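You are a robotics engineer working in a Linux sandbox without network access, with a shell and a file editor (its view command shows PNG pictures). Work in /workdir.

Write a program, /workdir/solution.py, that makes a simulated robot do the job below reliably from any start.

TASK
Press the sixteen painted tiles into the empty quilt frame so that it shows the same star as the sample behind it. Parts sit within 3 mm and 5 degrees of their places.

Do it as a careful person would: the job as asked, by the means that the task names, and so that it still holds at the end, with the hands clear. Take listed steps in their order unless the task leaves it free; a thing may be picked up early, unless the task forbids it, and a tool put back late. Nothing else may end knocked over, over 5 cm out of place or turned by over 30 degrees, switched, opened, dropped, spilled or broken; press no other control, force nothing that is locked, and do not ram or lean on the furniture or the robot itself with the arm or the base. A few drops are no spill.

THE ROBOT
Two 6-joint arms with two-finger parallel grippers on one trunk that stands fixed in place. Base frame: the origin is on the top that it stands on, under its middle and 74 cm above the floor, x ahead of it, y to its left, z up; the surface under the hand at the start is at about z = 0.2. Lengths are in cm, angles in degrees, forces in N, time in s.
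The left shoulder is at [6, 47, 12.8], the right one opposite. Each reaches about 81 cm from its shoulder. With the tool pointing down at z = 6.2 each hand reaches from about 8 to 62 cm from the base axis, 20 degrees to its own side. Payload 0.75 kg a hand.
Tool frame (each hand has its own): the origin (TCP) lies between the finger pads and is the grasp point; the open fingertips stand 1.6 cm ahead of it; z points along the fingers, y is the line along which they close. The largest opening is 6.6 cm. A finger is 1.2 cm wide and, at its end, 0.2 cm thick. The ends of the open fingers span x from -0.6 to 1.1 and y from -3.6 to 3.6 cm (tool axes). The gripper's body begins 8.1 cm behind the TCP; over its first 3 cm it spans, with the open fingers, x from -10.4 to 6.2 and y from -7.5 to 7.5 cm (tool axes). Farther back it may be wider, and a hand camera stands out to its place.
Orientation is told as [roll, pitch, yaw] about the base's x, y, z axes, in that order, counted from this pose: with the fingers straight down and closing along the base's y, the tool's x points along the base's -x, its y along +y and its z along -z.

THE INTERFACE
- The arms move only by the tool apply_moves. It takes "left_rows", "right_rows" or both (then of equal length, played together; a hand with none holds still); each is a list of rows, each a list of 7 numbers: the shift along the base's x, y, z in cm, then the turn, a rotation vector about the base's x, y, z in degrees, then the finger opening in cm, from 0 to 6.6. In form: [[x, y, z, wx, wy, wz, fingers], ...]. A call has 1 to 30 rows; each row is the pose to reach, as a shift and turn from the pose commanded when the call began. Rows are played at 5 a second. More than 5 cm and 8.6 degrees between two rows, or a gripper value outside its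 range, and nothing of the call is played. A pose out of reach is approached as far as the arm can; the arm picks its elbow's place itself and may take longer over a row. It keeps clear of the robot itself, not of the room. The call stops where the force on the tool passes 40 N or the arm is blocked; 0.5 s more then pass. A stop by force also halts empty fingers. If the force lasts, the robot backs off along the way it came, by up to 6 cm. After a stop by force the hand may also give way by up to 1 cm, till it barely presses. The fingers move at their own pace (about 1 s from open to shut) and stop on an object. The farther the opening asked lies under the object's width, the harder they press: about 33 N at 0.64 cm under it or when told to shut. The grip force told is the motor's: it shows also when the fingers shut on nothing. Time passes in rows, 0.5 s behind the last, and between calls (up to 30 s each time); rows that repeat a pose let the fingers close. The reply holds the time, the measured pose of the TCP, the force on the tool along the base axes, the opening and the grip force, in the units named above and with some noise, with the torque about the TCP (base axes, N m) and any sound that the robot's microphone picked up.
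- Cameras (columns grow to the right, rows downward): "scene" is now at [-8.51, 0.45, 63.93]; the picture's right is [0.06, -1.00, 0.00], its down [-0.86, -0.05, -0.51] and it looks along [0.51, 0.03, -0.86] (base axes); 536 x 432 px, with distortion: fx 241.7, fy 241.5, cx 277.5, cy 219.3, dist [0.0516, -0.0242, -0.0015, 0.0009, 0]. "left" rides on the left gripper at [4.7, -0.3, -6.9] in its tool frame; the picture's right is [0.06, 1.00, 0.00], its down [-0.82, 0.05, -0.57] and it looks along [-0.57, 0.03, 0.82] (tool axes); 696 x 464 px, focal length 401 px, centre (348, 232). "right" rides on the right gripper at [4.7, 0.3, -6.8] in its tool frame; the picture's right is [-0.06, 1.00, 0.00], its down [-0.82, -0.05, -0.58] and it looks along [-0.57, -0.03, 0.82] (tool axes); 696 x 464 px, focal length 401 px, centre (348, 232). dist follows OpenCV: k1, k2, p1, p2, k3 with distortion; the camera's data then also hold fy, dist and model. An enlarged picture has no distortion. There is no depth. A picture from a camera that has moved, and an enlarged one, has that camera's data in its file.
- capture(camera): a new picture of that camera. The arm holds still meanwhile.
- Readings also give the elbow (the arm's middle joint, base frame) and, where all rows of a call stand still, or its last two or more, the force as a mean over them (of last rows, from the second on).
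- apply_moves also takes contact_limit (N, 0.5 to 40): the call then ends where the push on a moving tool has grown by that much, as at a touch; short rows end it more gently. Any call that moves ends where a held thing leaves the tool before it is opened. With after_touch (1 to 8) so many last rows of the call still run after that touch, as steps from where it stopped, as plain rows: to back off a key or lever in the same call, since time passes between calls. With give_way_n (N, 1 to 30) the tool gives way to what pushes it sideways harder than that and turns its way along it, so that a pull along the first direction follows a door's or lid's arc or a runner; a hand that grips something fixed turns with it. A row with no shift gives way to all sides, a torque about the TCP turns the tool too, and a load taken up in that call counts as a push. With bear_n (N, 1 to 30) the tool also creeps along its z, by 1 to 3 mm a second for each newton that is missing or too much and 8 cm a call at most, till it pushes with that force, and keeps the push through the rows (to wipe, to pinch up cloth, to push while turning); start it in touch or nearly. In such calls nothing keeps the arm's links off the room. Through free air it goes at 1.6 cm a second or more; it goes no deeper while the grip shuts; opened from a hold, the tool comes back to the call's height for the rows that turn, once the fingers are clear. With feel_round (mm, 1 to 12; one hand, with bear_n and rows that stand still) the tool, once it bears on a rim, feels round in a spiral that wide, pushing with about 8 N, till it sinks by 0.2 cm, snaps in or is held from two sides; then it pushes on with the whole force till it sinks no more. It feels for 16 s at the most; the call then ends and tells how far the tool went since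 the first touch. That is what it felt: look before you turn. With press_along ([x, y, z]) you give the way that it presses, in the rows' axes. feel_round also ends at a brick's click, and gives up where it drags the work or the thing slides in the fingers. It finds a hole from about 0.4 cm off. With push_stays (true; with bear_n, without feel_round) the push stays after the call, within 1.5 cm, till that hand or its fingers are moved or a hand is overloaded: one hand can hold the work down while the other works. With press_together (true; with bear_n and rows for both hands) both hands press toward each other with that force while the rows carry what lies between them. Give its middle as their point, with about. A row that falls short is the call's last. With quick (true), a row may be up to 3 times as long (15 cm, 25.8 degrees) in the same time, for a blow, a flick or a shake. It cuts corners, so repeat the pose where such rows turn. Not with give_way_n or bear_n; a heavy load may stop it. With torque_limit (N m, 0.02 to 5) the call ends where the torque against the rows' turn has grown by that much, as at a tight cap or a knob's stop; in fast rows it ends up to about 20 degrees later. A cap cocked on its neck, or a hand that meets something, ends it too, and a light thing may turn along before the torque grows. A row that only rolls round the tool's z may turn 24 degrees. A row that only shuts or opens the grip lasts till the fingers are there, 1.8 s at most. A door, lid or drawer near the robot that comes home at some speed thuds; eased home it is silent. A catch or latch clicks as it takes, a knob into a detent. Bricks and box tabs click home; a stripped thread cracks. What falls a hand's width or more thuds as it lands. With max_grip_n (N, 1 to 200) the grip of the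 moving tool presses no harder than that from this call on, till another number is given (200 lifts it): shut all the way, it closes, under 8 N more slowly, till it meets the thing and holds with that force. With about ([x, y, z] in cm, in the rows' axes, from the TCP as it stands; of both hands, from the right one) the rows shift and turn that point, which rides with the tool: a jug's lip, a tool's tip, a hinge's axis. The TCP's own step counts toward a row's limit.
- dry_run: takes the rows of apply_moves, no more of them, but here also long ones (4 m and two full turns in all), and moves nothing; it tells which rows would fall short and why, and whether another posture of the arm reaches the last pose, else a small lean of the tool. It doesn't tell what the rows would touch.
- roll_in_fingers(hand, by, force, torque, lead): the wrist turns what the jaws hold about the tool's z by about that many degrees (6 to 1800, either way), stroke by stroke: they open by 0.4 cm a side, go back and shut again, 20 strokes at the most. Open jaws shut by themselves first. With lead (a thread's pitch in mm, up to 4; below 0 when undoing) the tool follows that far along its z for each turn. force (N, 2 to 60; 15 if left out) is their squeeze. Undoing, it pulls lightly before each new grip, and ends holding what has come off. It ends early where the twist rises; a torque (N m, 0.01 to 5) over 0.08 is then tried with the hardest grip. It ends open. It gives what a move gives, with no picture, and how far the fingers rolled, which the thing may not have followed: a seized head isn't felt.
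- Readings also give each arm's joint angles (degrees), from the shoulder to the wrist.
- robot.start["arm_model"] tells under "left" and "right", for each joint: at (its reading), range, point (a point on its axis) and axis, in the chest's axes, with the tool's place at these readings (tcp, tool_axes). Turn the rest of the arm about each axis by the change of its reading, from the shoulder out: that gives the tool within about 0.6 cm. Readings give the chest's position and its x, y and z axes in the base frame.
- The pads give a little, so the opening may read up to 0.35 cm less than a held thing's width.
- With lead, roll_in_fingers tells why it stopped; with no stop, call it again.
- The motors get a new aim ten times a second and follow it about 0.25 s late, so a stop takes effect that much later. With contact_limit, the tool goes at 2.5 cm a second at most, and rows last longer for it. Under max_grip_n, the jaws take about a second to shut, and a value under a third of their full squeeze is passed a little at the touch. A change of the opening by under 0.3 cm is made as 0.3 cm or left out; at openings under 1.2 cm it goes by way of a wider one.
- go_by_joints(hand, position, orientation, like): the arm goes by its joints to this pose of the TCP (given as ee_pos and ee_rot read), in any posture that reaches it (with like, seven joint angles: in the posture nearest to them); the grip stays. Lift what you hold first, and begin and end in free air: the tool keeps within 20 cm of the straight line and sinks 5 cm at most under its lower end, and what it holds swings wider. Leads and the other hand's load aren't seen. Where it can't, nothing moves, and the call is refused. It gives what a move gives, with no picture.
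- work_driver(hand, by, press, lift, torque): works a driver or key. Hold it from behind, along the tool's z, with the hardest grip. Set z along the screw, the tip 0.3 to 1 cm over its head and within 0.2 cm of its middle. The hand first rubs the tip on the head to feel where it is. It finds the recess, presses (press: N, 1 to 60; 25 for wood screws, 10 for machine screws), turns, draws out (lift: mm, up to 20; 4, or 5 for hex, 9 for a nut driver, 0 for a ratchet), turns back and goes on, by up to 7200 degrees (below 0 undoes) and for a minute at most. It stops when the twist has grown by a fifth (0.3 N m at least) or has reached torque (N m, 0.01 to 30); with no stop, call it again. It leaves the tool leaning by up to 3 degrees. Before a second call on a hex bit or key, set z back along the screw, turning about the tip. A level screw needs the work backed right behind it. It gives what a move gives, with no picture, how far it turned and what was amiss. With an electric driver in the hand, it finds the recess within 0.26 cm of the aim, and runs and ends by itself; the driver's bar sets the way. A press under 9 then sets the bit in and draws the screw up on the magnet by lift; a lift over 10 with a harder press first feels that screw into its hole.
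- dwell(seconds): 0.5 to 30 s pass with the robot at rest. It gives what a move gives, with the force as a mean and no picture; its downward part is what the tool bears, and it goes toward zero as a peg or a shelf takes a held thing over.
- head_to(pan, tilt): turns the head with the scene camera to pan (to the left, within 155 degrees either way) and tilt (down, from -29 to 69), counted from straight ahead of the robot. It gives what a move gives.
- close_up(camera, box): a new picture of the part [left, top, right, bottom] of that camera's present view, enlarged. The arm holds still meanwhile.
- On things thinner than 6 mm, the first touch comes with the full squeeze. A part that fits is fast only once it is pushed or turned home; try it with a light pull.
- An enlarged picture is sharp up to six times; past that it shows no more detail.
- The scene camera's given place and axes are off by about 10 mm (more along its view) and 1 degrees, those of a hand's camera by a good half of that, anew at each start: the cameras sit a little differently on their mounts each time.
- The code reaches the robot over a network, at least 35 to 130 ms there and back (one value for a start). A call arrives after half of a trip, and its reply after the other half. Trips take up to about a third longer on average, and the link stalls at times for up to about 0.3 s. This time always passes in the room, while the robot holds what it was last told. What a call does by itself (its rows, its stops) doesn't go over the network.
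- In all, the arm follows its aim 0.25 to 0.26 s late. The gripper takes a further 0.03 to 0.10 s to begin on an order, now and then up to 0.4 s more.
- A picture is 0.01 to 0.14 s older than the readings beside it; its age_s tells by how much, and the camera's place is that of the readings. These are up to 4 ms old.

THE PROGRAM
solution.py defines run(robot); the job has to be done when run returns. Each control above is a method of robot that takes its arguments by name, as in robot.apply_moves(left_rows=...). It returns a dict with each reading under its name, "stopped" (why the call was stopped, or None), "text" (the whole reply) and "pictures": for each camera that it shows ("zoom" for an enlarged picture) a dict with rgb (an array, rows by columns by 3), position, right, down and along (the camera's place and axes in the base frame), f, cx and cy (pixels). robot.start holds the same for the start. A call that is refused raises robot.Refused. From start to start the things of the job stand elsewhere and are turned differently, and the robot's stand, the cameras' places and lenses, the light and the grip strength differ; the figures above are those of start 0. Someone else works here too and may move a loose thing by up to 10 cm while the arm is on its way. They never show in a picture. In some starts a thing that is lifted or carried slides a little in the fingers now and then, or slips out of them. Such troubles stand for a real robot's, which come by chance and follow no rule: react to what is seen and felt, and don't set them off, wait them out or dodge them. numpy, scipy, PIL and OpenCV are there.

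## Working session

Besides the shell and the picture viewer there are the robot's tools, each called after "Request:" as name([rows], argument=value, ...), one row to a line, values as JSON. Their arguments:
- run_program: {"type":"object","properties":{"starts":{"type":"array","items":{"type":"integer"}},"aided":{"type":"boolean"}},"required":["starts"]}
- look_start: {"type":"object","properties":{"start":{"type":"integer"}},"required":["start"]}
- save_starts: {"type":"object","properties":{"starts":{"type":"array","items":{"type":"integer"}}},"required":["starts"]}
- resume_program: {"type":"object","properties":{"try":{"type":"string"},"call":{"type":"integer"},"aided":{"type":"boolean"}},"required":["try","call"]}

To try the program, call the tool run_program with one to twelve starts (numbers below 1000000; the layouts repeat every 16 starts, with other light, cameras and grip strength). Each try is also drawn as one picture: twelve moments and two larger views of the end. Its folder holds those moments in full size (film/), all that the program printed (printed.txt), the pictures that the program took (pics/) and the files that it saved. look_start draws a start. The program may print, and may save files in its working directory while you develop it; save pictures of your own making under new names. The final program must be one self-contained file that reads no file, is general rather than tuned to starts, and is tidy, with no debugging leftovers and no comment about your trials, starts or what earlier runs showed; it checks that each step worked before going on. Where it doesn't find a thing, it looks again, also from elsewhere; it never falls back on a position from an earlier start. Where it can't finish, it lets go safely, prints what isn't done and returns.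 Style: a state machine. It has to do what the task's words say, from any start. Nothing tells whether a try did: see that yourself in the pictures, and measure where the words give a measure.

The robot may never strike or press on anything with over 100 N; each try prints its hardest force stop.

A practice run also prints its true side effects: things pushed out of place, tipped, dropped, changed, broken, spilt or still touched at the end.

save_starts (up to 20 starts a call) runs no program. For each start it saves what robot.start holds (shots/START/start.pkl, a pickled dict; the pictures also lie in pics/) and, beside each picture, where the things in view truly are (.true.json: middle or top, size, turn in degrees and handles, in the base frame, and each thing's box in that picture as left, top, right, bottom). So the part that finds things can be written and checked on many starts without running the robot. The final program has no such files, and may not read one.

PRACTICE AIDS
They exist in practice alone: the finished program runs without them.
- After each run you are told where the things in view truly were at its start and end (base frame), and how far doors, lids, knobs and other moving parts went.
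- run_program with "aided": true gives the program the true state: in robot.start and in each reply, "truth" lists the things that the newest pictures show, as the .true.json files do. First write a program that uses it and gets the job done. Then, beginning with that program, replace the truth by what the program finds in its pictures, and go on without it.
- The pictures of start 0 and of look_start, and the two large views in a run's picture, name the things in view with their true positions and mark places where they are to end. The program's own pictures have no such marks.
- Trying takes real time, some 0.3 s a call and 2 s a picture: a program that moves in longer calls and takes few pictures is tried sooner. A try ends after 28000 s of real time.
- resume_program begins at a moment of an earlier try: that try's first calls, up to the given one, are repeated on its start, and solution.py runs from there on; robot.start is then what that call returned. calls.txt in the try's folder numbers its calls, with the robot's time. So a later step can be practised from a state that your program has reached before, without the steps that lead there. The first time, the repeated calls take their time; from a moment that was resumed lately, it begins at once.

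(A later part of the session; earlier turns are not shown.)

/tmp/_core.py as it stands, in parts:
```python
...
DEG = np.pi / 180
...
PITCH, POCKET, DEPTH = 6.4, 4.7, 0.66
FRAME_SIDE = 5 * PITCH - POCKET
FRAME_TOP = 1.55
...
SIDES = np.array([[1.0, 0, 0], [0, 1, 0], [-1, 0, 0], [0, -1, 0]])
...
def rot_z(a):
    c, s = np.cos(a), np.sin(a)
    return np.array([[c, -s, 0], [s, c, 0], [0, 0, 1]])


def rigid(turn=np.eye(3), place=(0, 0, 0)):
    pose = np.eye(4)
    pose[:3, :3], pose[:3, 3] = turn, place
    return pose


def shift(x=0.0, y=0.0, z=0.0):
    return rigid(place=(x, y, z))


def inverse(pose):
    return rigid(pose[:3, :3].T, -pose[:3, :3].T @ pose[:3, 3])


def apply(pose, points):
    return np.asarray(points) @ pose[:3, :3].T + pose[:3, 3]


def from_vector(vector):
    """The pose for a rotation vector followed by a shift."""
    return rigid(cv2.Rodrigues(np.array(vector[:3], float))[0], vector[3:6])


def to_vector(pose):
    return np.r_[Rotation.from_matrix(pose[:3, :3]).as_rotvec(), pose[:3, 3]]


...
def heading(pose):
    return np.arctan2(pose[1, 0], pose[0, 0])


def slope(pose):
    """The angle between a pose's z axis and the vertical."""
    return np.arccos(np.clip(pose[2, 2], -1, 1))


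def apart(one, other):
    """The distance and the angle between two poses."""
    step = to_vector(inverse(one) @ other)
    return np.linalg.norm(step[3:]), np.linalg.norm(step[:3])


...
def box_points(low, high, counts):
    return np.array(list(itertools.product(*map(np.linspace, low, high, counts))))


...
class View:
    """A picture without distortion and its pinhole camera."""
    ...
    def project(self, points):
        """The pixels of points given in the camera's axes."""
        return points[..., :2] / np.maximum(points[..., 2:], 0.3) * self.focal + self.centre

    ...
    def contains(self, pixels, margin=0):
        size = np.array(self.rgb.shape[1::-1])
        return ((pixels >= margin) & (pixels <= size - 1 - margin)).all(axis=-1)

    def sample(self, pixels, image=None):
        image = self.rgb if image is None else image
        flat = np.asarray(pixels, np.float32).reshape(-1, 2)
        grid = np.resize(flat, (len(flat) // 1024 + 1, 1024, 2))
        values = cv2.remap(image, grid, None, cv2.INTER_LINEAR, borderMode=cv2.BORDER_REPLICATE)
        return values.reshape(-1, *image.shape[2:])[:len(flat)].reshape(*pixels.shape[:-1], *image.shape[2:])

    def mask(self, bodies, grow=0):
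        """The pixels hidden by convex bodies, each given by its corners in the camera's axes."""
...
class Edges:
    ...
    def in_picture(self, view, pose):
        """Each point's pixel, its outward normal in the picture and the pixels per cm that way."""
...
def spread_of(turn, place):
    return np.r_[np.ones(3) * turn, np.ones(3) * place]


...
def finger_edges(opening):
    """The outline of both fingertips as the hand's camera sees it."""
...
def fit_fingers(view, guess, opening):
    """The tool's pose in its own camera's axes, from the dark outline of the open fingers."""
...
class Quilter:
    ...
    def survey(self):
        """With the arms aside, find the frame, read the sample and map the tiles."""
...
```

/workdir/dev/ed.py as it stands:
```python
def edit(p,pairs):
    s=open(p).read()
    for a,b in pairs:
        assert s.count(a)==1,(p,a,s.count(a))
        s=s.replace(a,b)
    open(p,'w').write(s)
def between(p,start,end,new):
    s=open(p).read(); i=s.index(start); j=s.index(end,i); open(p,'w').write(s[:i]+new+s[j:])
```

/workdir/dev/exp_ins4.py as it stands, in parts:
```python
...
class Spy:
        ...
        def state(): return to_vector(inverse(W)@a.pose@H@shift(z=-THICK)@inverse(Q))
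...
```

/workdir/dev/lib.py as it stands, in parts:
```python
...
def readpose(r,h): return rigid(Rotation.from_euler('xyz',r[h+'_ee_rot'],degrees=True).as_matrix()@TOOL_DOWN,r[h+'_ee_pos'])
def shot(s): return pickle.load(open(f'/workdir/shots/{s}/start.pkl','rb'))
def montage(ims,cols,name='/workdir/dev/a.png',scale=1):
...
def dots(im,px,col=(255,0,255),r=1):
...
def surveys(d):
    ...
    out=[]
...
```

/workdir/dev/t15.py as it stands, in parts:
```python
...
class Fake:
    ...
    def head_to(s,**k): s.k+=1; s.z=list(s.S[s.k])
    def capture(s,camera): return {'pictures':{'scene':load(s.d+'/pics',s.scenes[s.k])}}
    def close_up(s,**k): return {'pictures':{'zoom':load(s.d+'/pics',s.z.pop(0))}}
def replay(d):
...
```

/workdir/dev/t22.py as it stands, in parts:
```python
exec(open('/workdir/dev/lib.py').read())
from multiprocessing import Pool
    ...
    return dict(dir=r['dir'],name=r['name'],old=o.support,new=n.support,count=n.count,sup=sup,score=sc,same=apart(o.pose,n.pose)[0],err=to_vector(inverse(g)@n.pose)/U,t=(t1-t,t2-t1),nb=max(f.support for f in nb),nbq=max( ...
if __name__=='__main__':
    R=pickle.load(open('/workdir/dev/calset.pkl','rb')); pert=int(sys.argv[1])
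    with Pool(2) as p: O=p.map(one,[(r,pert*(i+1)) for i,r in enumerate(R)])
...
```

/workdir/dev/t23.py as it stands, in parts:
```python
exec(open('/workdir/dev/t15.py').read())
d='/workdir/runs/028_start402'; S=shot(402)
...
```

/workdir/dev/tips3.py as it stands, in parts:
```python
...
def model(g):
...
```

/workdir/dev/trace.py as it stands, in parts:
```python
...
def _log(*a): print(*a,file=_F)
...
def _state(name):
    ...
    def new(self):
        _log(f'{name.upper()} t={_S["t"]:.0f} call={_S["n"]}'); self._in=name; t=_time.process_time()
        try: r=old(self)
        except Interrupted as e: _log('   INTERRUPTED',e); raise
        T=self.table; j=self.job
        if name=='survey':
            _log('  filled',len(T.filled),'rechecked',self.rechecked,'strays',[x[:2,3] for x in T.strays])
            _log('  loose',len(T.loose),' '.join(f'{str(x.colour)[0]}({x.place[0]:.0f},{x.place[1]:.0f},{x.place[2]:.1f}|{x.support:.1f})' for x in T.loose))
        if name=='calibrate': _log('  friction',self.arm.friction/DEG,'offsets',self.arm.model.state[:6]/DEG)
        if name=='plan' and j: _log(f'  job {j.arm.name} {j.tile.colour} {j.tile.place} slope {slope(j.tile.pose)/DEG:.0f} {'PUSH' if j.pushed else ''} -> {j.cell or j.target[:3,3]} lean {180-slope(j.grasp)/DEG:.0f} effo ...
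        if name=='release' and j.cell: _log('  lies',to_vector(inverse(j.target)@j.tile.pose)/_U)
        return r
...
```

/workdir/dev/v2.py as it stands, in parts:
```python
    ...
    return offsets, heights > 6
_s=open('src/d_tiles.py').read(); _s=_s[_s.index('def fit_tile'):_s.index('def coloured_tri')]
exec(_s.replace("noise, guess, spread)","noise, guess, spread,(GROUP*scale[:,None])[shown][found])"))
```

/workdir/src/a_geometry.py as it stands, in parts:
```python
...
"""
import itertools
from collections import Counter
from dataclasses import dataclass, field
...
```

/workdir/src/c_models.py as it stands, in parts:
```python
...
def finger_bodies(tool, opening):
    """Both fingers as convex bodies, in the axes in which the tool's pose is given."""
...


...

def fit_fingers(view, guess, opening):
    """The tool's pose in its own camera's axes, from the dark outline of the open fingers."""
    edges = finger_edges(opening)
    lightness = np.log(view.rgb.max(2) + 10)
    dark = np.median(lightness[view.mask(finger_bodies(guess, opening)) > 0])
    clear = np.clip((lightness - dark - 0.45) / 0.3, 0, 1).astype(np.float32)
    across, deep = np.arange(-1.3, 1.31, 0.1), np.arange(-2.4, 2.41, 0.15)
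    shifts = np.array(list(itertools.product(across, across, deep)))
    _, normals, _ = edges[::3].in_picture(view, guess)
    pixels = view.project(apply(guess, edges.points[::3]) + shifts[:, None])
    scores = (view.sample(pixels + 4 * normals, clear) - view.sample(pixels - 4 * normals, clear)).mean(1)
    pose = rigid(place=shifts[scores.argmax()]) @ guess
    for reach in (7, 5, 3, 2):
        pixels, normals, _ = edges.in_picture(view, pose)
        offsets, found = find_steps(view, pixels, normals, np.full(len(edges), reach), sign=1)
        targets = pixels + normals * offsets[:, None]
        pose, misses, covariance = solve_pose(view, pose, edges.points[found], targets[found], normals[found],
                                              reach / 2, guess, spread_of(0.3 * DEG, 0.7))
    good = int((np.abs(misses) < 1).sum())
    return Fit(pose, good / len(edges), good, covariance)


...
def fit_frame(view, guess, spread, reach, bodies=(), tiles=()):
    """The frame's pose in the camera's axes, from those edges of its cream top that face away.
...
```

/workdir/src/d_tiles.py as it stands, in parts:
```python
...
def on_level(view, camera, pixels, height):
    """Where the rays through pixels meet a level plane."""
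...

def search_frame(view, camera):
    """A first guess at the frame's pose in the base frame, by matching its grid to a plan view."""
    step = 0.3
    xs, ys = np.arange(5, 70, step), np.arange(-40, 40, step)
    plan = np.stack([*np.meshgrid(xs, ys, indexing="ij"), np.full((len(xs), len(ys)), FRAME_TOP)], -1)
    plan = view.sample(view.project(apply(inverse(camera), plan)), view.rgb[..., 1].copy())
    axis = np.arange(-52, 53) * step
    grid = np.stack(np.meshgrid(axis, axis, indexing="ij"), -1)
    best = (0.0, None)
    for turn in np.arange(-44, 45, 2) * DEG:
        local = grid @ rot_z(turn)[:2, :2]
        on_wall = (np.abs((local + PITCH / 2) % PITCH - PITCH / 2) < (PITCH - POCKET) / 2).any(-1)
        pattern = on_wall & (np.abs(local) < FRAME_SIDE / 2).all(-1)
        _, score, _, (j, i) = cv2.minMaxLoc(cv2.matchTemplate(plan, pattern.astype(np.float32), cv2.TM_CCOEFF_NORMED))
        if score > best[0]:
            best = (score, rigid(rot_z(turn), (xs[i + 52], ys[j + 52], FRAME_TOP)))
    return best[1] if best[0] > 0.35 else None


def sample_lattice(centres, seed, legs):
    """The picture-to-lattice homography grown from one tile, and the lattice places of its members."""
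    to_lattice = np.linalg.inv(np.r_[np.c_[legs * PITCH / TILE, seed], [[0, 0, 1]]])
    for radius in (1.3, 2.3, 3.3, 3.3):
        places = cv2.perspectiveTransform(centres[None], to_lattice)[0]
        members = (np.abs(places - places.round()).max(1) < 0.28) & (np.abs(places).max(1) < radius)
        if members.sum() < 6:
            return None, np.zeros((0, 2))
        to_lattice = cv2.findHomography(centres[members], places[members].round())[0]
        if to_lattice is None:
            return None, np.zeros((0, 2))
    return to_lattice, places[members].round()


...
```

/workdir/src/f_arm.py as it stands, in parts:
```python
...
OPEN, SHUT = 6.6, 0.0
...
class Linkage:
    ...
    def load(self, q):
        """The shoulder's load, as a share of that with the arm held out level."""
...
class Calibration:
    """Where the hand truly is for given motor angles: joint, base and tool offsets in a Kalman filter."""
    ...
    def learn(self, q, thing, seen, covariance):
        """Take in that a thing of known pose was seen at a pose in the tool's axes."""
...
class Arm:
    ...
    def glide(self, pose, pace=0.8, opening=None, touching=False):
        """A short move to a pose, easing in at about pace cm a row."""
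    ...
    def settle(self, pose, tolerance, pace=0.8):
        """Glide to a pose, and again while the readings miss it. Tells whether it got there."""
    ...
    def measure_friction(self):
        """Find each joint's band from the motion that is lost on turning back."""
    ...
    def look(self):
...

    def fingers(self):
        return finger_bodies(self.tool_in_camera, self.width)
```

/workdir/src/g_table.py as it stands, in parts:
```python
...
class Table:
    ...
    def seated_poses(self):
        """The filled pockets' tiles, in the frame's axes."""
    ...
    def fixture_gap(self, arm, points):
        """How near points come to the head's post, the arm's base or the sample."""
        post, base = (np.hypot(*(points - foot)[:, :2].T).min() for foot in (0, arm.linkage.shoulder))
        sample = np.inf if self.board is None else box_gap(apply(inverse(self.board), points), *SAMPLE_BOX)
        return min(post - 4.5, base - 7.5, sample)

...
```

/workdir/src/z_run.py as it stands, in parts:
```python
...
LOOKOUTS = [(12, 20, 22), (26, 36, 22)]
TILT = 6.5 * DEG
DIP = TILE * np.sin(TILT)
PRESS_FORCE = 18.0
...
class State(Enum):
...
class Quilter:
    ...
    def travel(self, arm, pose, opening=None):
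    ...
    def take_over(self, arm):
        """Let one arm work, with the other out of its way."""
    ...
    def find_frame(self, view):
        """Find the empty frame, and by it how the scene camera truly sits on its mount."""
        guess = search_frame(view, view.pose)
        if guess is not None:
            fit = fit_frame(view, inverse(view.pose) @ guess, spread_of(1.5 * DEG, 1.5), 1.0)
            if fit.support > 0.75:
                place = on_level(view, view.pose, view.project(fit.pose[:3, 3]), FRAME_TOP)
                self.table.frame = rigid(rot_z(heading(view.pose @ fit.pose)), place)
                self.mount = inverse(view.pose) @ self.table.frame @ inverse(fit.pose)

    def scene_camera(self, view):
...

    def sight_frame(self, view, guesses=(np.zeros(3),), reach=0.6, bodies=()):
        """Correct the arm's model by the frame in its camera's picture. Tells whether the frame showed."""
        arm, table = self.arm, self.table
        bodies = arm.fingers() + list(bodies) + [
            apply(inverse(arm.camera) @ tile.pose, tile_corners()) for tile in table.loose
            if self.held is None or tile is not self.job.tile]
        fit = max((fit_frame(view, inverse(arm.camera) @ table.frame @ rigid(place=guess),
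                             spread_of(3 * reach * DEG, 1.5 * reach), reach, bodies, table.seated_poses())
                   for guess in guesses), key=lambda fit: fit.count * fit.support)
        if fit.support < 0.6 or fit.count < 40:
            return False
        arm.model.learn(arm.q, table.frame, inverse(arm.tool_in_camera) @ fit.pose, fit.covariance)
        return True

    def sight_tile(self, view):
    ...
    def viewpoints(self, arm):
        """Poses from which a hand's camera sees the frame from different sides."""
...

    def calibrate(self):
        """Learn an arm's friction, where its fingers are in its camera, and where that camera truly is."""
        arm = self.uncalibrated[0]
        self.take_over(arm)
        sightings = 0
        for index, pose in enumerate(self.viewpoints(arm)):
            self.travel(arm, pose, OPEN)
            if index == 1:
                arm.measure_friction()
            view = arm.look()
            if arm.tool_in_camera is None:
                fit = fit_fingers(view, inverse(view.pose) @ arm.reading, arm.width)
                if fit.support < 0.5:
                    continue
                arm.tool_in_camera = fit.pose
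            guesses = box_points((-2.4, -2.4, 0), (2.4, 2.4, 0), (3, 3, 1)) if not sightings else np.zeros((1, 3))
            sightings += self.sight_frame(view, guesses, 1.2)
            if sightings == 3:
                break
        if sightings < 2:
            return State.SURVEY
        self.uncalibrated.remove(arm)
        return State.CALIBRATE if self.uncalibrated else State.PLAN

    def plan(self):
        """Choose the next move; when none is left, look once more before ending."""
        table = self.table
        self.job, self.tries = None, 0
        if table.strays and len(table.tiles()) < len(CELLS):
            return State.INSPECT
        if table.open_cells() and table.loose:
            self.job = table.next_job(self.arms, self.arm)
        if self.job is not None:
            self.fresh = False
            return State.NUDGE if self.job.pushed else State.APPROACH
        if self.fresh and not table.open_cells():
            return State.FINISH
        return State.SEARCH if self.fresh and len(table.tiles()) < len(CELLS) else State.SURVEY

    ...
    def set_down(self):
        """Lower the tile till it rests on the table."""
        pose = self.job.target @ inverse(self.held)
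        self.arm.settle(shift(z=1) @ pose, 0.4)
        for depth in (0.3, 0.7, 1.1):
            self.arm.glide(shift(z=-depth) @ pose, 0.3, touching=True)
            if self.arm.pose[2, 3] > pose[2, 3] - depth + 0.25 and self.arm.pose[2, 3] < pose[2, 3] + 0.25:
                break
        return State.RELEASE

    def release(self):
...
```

```bash
cd /workdir; cat dev/ed.py; python3 - <<'E'
import re
def sub(f,a,b):
    s=open(f).read(); assert s.count(a)==1,(f,a[:50],s.count(a)); open(f,'w').write(s.replace(a,b))
f='src/d_tiles.py'; s=open(f).read()
i,j=s.index('def search_frame('),s.index('def sample_lattice(')
open(f,'w').write(s[:i]+s[j:])
f='src/c_models.py'; s=open(f).read().rstrip('\n')+'\n'
s+='''

def plan_grid(reach):
    """Level points in a square that holds the frame with reach cm to spare all round."""
    count = round((FRAME_SIDE / 2 + reach) / 0.3)
    return box_points((-0.3 * count, -0.3 * count, 0), (0.3 * count, 0.3 * count, 0),
                      (2 * count + 1, 2 * count + 1, 1)).reshape(2 * count + 1, -1, 3)


def search_frame(view, planes, reach, turns, bodies=()):
    """The empty frame's pose in the camera's axes, if it lies within reach of one of these guesses.

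    The picture is laid out in the plane of each guess and matched to the frame's grid at each
    turn. A grid also fits fairly well one pocket off, so the best match must beat its neighbours."""
    near, wide = plan_grid(2.5), plan_grid(2.5 + reach)
    patterns = []
    for local in (near @ rot_z(turn)[:, :2] for turn in turns):
        on_wall = (np.abs((local + PITCH / 2) % PITCH - PITCH / 2) < (PITCH - POCKET) / 2).any(-1)
        patterns.append(np.float32(on_wall & (np.abs(local) < FRAME_SIDE / 2).all(-1)))
    green, hidden, matches = view.rgb[..., 1].copy(), view.mask(bodies, 4), []
    for plane in planes:
        pixels = view.project(apply(plane, wide))
        plan, shown = view.sample(pixels, green), view.contains(pixels) & (view.sample(pixels, hidden) == 0)
        plan = np.float32(shown * (plan - (plan * shown).sum() / max(shown.sum(), 1)))
        for turn, pattern in zip(turns, patterns):
            _, score, _, (j, i) = cv2.minMaxLoc(cv2.matchTemplate(plan, pattern, cv2.TM_CCOEFF_NORMED))
            matches.append((score, plane @ rigid(rot_z(turn), wide[i, j] - near[0, 0])))

    def best_fit(guesses):
        return max((fit_frame(view, guess, spread_of(3 * DEG, 1.5), 1.2, bodies) for guess in guesses),
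                   key=lambda fit: fit.count * fit.support)

    best = best_fit(pose for _, pose in sorted(matches, key=lambda match: -match[0])[:4])
    return best_fit(best.pose @ rigid(place=step) for step in [np.zeros(3), *SIDES * PITCH])


'''
open(f,'w').write(s)
f='src/z_run.py'
sub(f,'''        guess = search_frame(view, view.pose)
        if guess is not None:
            fit = fit_frame(view, inverse(view.pose) @ guess, spread_of(1.5 * DEG, 1.5), 1.0)
            if fit.support > 0.75:
                place = on_level(view, view.pose, view.project(fit.pose[:3, 3]), FRAME_TOP)
                self.table.frame = rigid(rot_z(heading(view.pose @ fit.pose)), place)
                self.mount = inverse(view.pose) @ self.table.frame @ inverse(fit.pose)
''','''        fit = search_frame(view, [inverse(view.pose) @ shift(35, 0, FRAME_TOP)], 24, np.arange(-44, 45, 2) * DEG)
        if fit.support > 0.85 and fit.count > 300:
            place = on_level(view, view.pose, view.project(fit.pose[:3, 3]), FRAME_TOP)
            self.table.frame = rigid(rot_z(heading(view.pose @ fit.pose)), place)
            self.mount = inverse(view.pose) @ self.table.frame @ inverse(fit.pose)
''')
sub(f,'''    def sight_frame(self, view, guesses=(np.zeros(3),), reach=0.6, bodies=()):
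        """Correct the arm's model by the frame in its camera's picture. Tells whether the frame showed."""
''','''    def sight_frame(self, view, bodies=()):
        """Correct the arm's model by the frame in its camera's picture, if it shows well enough."""
''')
sub(f,'''        fit = max((fit_frame(view, inverse(arm.camera) @ table.frame @ rigid(place=guess),
                             spread_of(3 * reach * DEG, 1.5 * reach), reach, bodies, table.seated_poses())
                   for guess in guesses), key=lambda fit: fit.count * fit.support)
        if fit.support < 0.6 or fit.count < 40:
            return False
        arm.model.learn(arm.q, table.frame, inverse(arm.tool_in_camera) @ fit.pose, fit.covariance)
        return True
''','''        fit = fit_frame(view, inverse(arm.camera) @ table.frame, spread_of(1.8 * DEG, 0.9), 0.6, bodies,
                        table.seated_poses())
        if fit.support >= 0.6 and fit.count >= 40:
            arm.learn(table.frame, fit)
''')
sub(f,'''            guesses = box_points((-2.4, -2.4, 0), (2.4, 2.4, 0), (3, 3, 1)) if not sightings else np.zeros((1, 3))
            sightings += self.sight_frame(view, guesses, 1.2)
            if sightings == 3:
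                break
''','''            guess = inverse(arm.camera) @ self.table.frame
            fit = search_frame(view, guess @ PLANES_AMISS, 9, np.arange(-9, 10, 3) * DEG, arm.fingers())
            if fit.support < 0.9 or fit.count < 150:
                continue
            if sightings and apart(guess, fit.pose)[0] > PITCH / 2:
                arm.model, sightings = Calibration(arm.linkage), 0
            arm.learn(self.table.frame, fit)
            sightings += 1
            if sightings == 3:
                break
''')
sub(f,'''        """Learn an arm's friction, where its fingers are in its camera, and where that camera truly is."""
''','''        """Learn an arm's friction, where its fingers are in its camera, and where that camera truly is.

        The frame is sighted from several sides; where two sightings disagree, the count starts anew."""
''')
sub(f,'''TILT = 6.5 * DEG
''','''PLANES_AMISS = [from_vector([roll * DEG, pitch * DEG, 0, 0, 0, height])
                for roll, pitch, height in box_points((-5, -5, -2), (5, 5, 2), (3, 3, 3))]
TILT = 6.5 * DEG
''')
sub(f,'''        """Lower the tile till it rests on the table."""
        pose = self.job.target @ inverse(self.held)
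        self.arm.settle(shift(z=1) @ pose, 0.4)
        for depth in (0.3, 0.7, 1.1):
            self.arm.glide(shift(z=-depth) @ pose, 0.3, touching=True)
            if self.arm.pose[2, 3] > pose[2, 3] - depth + 0.25 and self.arm.pose[2, 3] < pose[2, 3] + 0.25:
                break
        return State.RELEASE
''','''        """Lower the tile till it rests on the table; a stop just over the table counts as that."""
        arm, pose = self.arm, self.job.target @ inverse(self.held)
        try:
            arm.settle(shift(z=1) @ pose, 0.4)
            for depth in (0.3, 0.7, 1.1):
                arm.glide(shift(z=-depth) @ pose, 0.3, touching=True)
                if 0.25 - depth < arm.pose[2, 3] - pose[2, 3] < 0.25:
                    break
        except Interrupted:
            if not arm.holding or apart(arm.pose, pose)[0] > 2.5:
                raise
        return State.RELEASE
''')
f='src/f_arm.py'
sub(f,'''    def fingers(self):
''','''    def learn(self, thing, fit):
        """Correct the model by a thing of known pose that was fitted in this hand's picture."""
        self.model.learn(self.q, thing, inverse(self.tool_in_camera) @ fit.pose, fit.covariance)

    def fingers(self):
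''')
f='src/g_table.py'
sub(f,'''        post, base = (np.hypot(*(points - foot)[:, :2].T).min() for foot in (0, arm.linkage.shoulder))
''','''        feet = apply(arm.model.base, [np.zeros(3), arm.linkage.shoulder])
        post, base = (np.hypot(*(points - foot)[:, :2].T).min() for foot in feet)
''')
E
cat > dev/t24.py <<'E'
exec(open('/workdir/dev/t15.py').read())
from multiprocessing import Pool
def one(a):
    cv2.setNumThreads(1)
    r,seed=a
    v=View(load(r['dir']+'/pics',r['name'])); g0=inverse(v.pose)@r['frame']; g=g0
    if seed:
        rng=np.random.default_rng(seed); g=from_vector(np.r_[rng.normal(0,1.5*DEG,3),rng.normal(0,.3,3)])@g@shift(*rng.normal(0,1.2,2))
    t=time.process_time(); f=search_frame(v,g@PLANES_AMISS,9,np.arange(-9,10,3)*DEG,finger_bodies(r['tic'],6.6))
    return f.support,f.count,to_vector(inverse(g0)@f.pose)/U,time.process_time()-t
def scene(r):
    cv2.setNumThreads(1)
    v=View(load(r['dir']+'/pics',surveys(r['dir'])[0][0])); t=time.process_time()
    q=replay(r['dir']); q.find_frame(v); t=time.process_time()-t
    f=search_frame(v,[inverse(v.pose)@shift(35,0,FRAME_TOP)],24,np.arange(-44,45,2)*DEG)
    return f.support,f.count,*(to_vector(inverse(r['frame'])@q.table.frame)/U if q.table.frame is not None else np.full(6,99)),*(to_vector(inverse(r['mount'])@q.mount)/U),t
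if __name__=='__main__':
    R=pickle.load(open('/workdir/dev/calset.pkl','rb'))
    with Pool(2) as p:
        S=np.array(p.map(scene,list({r['dir']:r for r in R}.values()))); print('scene min',S.min(0)); print('scene max',S.max(0))
        A=p.map(one,[(r,0) for r in R]); B=p.map(one,[(r,i+1) for i,r in enumerate(R)])
    for O in (A,B): print('support',np.percentile([o[0] for o in O],[0,1,50]),'count',np.percentile([o[1] for o in O],[0,1,50]),'time',np.mean([o[3] for o in O]))
    print('perturbed vs plain',np.abs([a[2]-b[2] for a,b in zip(A,B)]).max(0))
    G={}
    for r,a in zip(R,A): G.setdefault((r['dir'],r['name'][4:]),[]).append(a[2][3:5])
    print('spread within arm',np.percentile([np.ptp(g,axis=0).max() for g in G.values()],[50,95,100]))
E
time OMP_NUM_THREADS=1 OPENBLAS_NUM_THREADS=1 python3 dev/t24.py
```

```text
def edit(p,pairs):
    s=open(p).read()
    for a,b in pairs:
        assert s.count(a)==1,(p,a,s.count(a))
        s=s.replace(a,b)
    open(p,'w').write(s)
def between(p,start,end,new):
    s=open(p).read(); i=s.index(start); j=s.index(end,i); open(p,'w').write(s[:i]+new+s[j:])
scene min [  1.   659.     0.     0.    -0.01  -0.    -0.    -0.    -0.01  -0.01  -0.01  -0.02  -0.01  -0.     0.27]
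scene max [  1.   715.     0.     0.     0.     0.     0.     0.     0.01   0.01   0.01   0.02   0.01   0.     0.33]
support [0.98 0.98 1.  ] count [295.   337.05 457.5 ] time 0.5010240420689661
support [0.98 0.98 1.  ] count [295.   337.05 457.5 ] time 0.47773591744827515
perturbed vs plain [0. 0. 0. 0. 0. 0.]
spread within arm [1.07 2.   2.68]
real	3m48.445s
user	7m26.185s
sys	0m0.585s
```

```bash
cd /workdir; cat > dev/t25.py <<'E'
exec(open('/workdir/dev/t15.py').read())
from multiprocessing import Pool
S=shot(100)
MOUNT={h:inverse(View(S['pictures'][h]).pose)@readpose(S,h) for h in ('left','right')}
def fing(r):
    cv2.setNumThreads(1); h=r['name'][4:]
    f=fit_fingers(View(load(r['dir']+'/pics',r['name'])),MOUNT[h],6.6); return f.support,*(to_vector(inverse(MOUNT[h])@f.pose)/U)
def scene(d):
    cv2.setNumThreads(1); q=replay(d); q.survey(); T=q.table
    return d,len(T.loose),min(t.support for t in T.loose) if T.loose else 0,T.pattern and tuple((c[0],round(t/DEG)) for c,t in T.pattern.values()),Counter(t.colour for t in T.loose),T.board is not None and apply(inverse(T.frame),T.board[:3,3]),T.board is not None and slope(T.board)/DEG
if __name__=='__main__':
    R=pickle.load(open('/workdir/dev/calset.pkl','rb'))
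    with Pool(2) as p: F=p.map(fing,R); C=p.map(scene,sorted({r['dir'] for r in R}))
    G={}
    for r,f in zip(R,F): G.setdefault((r['dir'][-13:],r['name'][4:]),[]).append(f)
    sp=np.array([np.ptp(np.array(g)[:,4:],axis=0) for g in G.values()]); print('finger spread',np.percentile(sp,[50,95,100],axis=0))
    for k,g in G.items():
        g=np.array(g)
        if np.ptp(g[:,4:],axis=0).max()>.2 or g[:,0].min()<.62: print(k,g[:,[0,4,5,6]].tolist().__repr__()[:0],g[:,[0,4,5,6]].ravel())
    print(Counter(c[3] for c in C).values(),Counter(c[1] for c in C),'min support',np.percentile([c[2] for c in C],[0,5,50]))
    B=np.array([[*c[5],c[6]] for c in C if c[3]]); print('board',B.min(0),B.max(0))
    for c in C:
        if c[1]!=16 or not c[3]: print(c[0],c[1],c[4])
E
time OMP_NUM_THREADS=1 OPENBLAS_NUM_THREADS=1 python3 dev/t25.py
```

```text
finger spread [[0.   0.   0.01]
 [0.06 0.04 0.17]
 [0.5  0.42 1.15]]
('ns/015_start8', 'left')  [ 0.59 -0.95  0.77  0.79  0.71 -0.93  0.76  0.73  0.7  -0.93  0.75  0.72]
('s/018_start40', 'right')  [ 0.8   0.19 -0.34  0.52  0.49  0.21 -0.32  0.63  0.72  0.2  -0.34  0.52]
('/019_start205', 'right')  [ 0.86 -0.06 -0.68 -0.51  0.79 -0.04 -0.68 -0.55  0.59 -0.14 -0.64 -0.3 ]
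('/019_start207', 'left')  [ 0.75 -0.21  0.6   0.31  0.93 -0.21  0.6   0.31  0.51 -0.67  1.02  1.46]
('/019_start207', 'right')  [ 0.88  0.38 -0.33 -0.08  0.72  0.38 -0.33 -0.09  0.6   0.33 -0.29  0.07]
('s/026_start50', 'left')  [ 0.9  -0.55  0.6   0.52  0.91 -0.55  0.6   0.51  0.52 -1.05  1.    1.57]
('s/026_start52', 'right')  [ 0.82 -0.02 -0.69  0.22  0.83 -0.02 -0.69  0.22  0.62 -0.11 -0.63  0.48]
('/028_start405', 'right')  [ 0.63  1.31  0.17 -0.7   0.57  1.28  0.16 -0.91  0.65  1.15  0.31 -0.36]
('/028_start406', 'left')  [ 0.78  0.4  -0.36  0.07  0.91  0.4  -0.36  0.08  0.57  0.4  -0.35  0.05]
('/029_start402', 'right')  [ 0.72  1.1   0.14 -1.34  0.84  1.1   0.14 -1.34  0.63  0.97  0.29 -0.85]
dict_values([67]) Counter({16: 66, 15: 1}) min support [0.72 0.73 0.79]
board [ 20.38 -10.32  12.14  59.1 ] [28.43 12.81 12.63 63.16]
/workdir/runs/016_start26 15 Counter({'red': 8, 'blue': 4, 'green': 3})
real	1m10.089s
user	2m8.565s
sys	0m2.646s
```

```bash
cd /workdir; cat > dev/t26.py <<'E'
exec(open('/workdir/dev/lib.py').read())
S=shot(100)
MOUNT={h:inverse(View(S['pictures'][h]).pose)@readpose(S,h) for h in ('left','right')}
R=pickle.load(open('/workdir/dev/calset.pkl','rb'))
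ims=[]
for d,h in (('028_start405','right'),('029_start402','right'),('026_start50','left')):
    for r in [r for r in R if d in r['dir'] and h in r['name']][:3]:
        p=load(r['dir']+'/pics',r['name']); v=View(p); f=fit_fingers(v,MOUNT[h],6.6); im=p['rgb'].copy()
        im=cv2.resize(im,None,fx=2,fy=2,interpolation=cv2.INTER_CUBIC); dots(im,(finger_edges(6.6).in_picture(v,f.pose)[0]+.25)*2,r=1)
        im=im[250:620,200:1250]; cv2.putText(im,f'{d} {r["name"]} {f.support:.2f}',(300,30),0,.9,(0,0,255),2); ims.append(im)
montage(ims,2,scale=.8)
E
python3 dev/t26.py
```

```text
(no output)
```

View /workdir/dev/a.png

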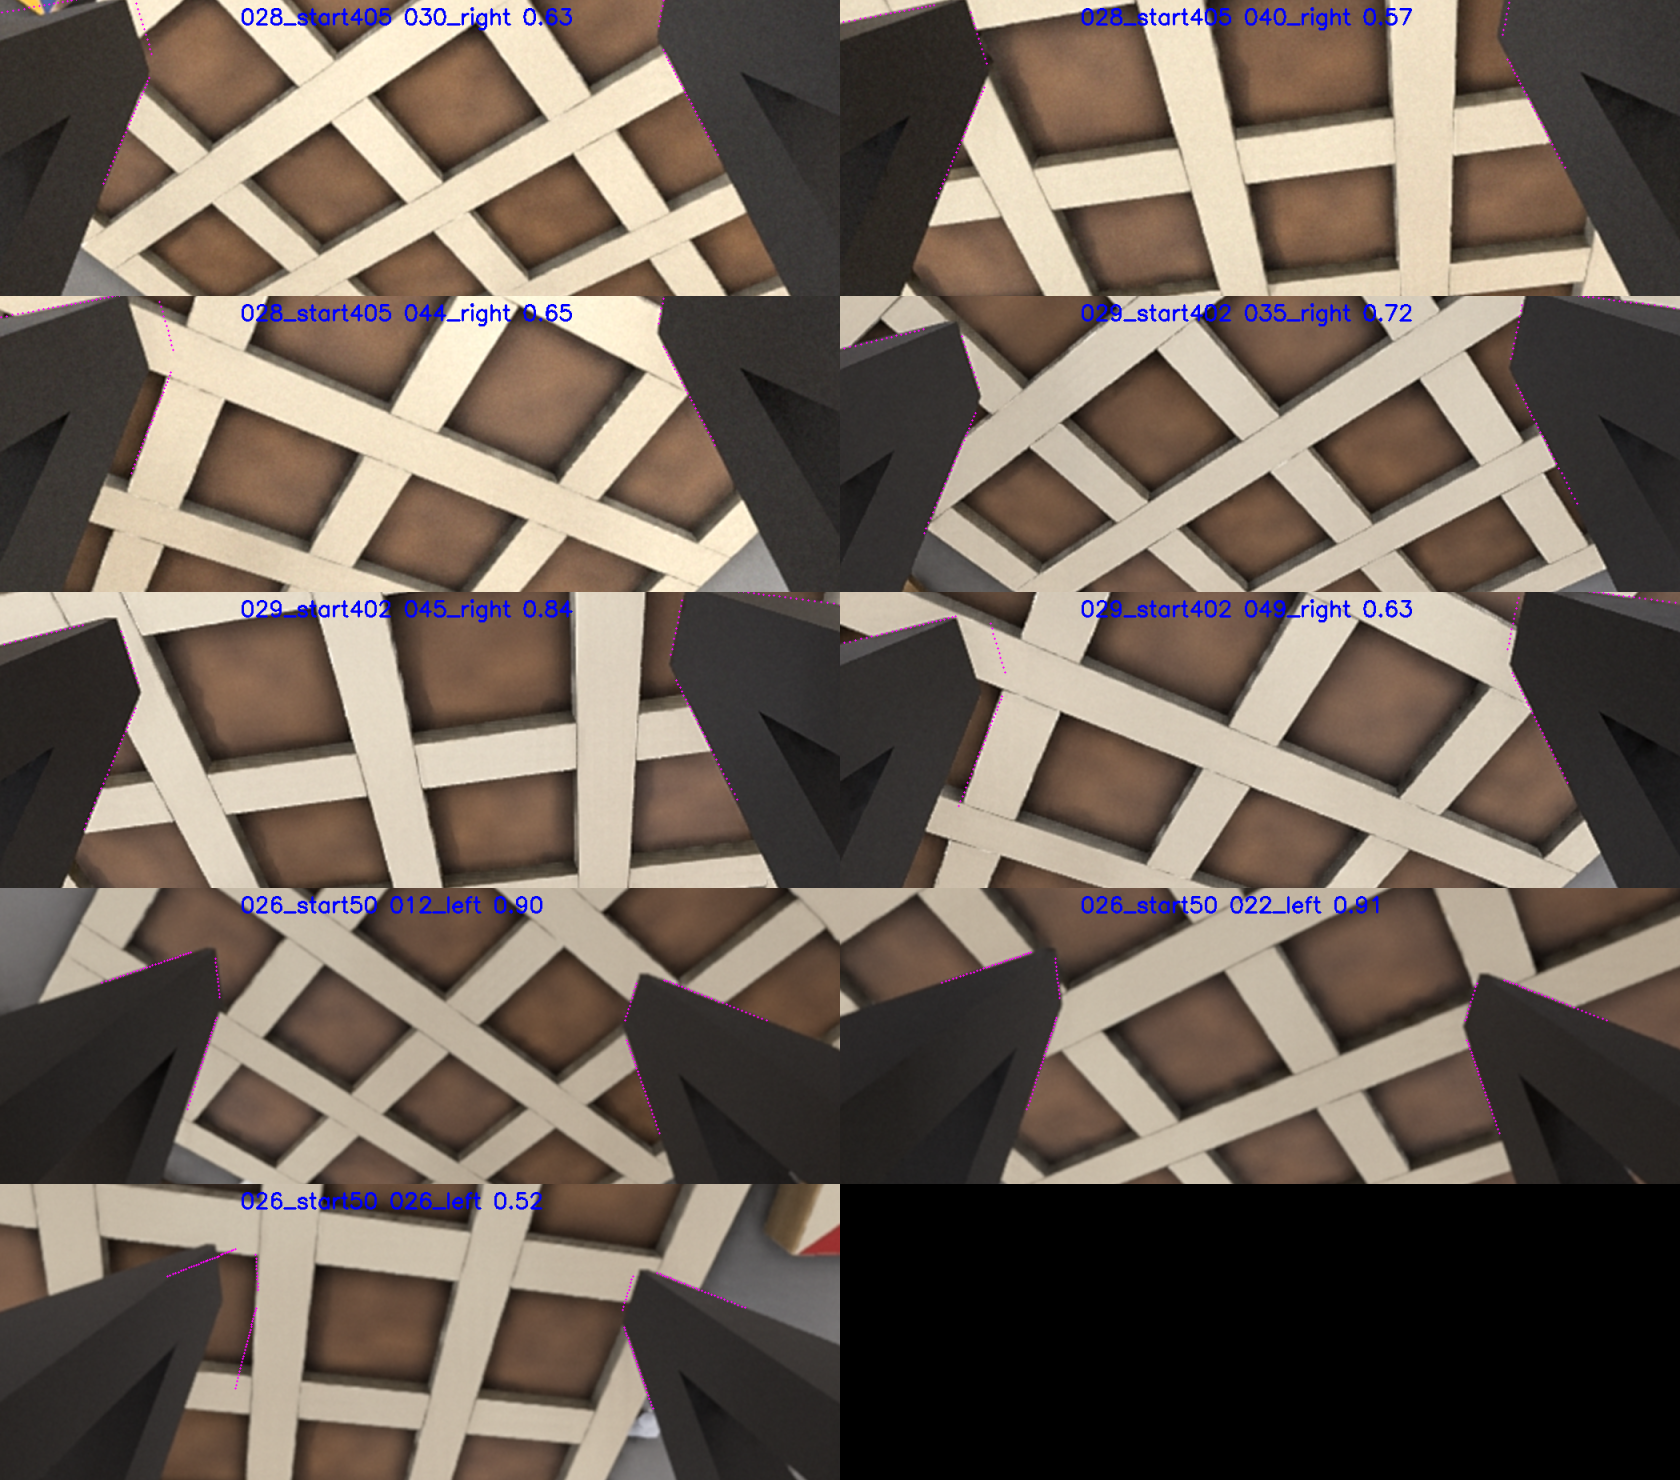

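```bash
cd /workdir; cat > dev/t27.py <<'E'
exec(open('/workdir/dev/lib.py').read())
S=shot(100)
MOUNT={h:inverse(View(S['pictures'][h]).pose)@readpose(S,h) for h in ('left','right')}
R=pickle.load(open('/workdir/dev/calset.pkl','rb'))
G={}
for r in R: G.setdefault((r['dir'],r['name'][4:]),[]).append(r['name'])
O=[]
for (d,h),ns in G.items():
    vs=[View(load(d+'/pics',n)) for n in ns[:3]]
    if len(vs)<3: continue
    single=max((fit_fingers(v,MOUNT[h],6.6) for v in vs),key=lambda f:f.support)
    v=vs[0]; v.rgb=np.maximum(v.rgb,vs[1].rgb); two=fit_fingers(v,MOUNT[h],6.6); v.rgb=np.maximum(v.rgb,vs[2].rgb); three=fit_fingers(v,MOUNT[h],6.6)
    O.append([single.support,two.support,three.support,*(two.pose-single.pose)[:3,3],*(three.pose-single.pose)[:3,3]])
    if three.support<.8 or np.abs(O[-1][6:]).max()>.08: print(d[-13:],h,np.array(O[-1]))
O=np.array(O); print(np.percentile(O,[0,5,50,95,100],axis=0))
E
OMP_NUM_THREADS=1 python3 dev/t27.py
```

```text
ns/015_start8 left [ 0.71  0.75  0.75  0.   -0.01  0.01 -0.   -0.    0.  ]
s/026_start51 left [ 0.72  0.73  0.75 -0.   -0.   -0.   -0.   -0.   -0.  ]
/028_start405 right [ 0.65  0.83  0.82 -0.18  0.15 -0.46 -0.18  0.16 -0.46]
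[[ 0.65  0.72  0.75 -0.18 -0.05 -0.46 -0.18 -0.01 -0.46]
 [ 0.83  0.85  0.9  -0.   -0.   -0.01 -0.   -0.   -0.01]
 [ 0.93  0.97  0.99 -0.    0.   -0.   -0.    0.   -0.  ]
 [ 0.98  1.    1.    0.    0.01  0.01  0.    0.    0.  ]
 [ 1.    1.    1.    0.02  0.15  0.05  0.01  0.16  0.01]]
```

```bash
cd /workdir; python3 - <<'E'
exec(open('dev/ed.py').read())
edit('src/a_geometry.py',[('import itertools\n','import copy\nimport itertools\n')])
edit('src/c_models.py',[('''def fit_fingers(view, guess, opening):
    """The tool's pose in its own camera's axes, from the dark outline of the open fingers."""
    edges = finger_edges(opening)
''','''def fit_fingers(views, guess, opening):
    """The tool's pose in its own camera's axes, from the dark outline of the open fingers.

    Each pixel's brightest value over several pictures clears the background of dark shapes."""
    view, edges = copy.copy(views[0]), finger_edges(opening)
    view.rgb = np.max([other.rgb for other in views], axis=0)
''')])
between('src/z_run.py','    def calibrate(self):','    def plan(self):','''    def calibrate(self):
        """Learn an arm's friction, where its fingers are in its camera, and where that camera truly is.

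        The frame is sighted from several sides; a sighting that belies the earlier ones starts the count anew."""
        arm, frame = self.uncalibrated[0], self.table.frame
        self.take_over(arm)
        views, sightings = [], []
        for pose in self.viewpoints(arm):
            self.travel(arm, pose, OPEN)
            if len(views) == 1:
                arm.measure_friction()
            views.append(arm.look())
            fingers = fit_fingers(views, inverse(views[-1].pose) @ arm.reading, arm.width)
            arm.tool_in_camera = fingers.pose
            guess = inverse(arm.camera) @ frame
            fit = search_frame(views[-1], guess @ PLANES_AMISS, 9, np.arange(-9, 10, 3) * DEG, arm.fingers())
            if fit.support > 0.9 and fit.count > 150:
                if apart(guess, fit.pose)[0] > PITCH / 2:
                    sightings.clear()
                sightings.append((arm.q, fit))
            arm.model = Calibration(arm.linkage)
            for q, fit in sightings:
                arm.learn(q, frame, fit)
            if len(sightings) >= 3 and fingers.support > 0.7:
                break
        if len(sightings) < 2 or fingers.support < 0.55:
            return State.SURVEY
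        self.uncalibrated.remove(arm)
        return State.CALIBRATE if self.uncalibrated else State.PLAN

''')
edit('src/z_run.py',[('arm.learn(table.frame, fit)','arm.learn(arm.q, table.frame, fit)')])
edit('src/f_arm.py',[('''    def learn(self, thing, fit):
        """Correct the model by a thing of known pose that was fitted in this hand's picture."""
        self.model.learn(self.q, thing,''','''    def learn(self, q, thing, fit):
        """Correct the model by a thing of known pose that was fitted in a picture taken at joint angles q."""
        self.model.learn(q, thing,''')])
edit('dev/trace.py',[("_Q=[]\n","""_Q=[]
_sf=search_frame
def search_frame(view,planes,*a):
    f=_sf(view,planes,*a); _log('  search',round(f.support,2),f.count,to_vector(inverse(planes[len(planes)//2])@f.pose)/_U); return f
_fg=fit_fingers
def fit_fingers(views,guess,o):
    f=_fg(views,guess,o); _log('  fingers',round(f.support,2),(f.pose-guess)[:3,3]); return f
"""),("'offsets',self.arm.model.state[:6]/DEG)","'offsets',self.arm.model.state[:6]/DEG,'base',self.arm.model.state[9:12])")])
E
dev/build.sh; awk 'length>120{print FILENAME": "FNR": "length}' solution.py; grep -n "bodies=\[" solution.py; dev/build.sh dev/trace.py
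```

```text
1731:        self.sight_frame(view, bodies=[apply(arm.tool_in_camera @ self.held, tile_corners())])
```

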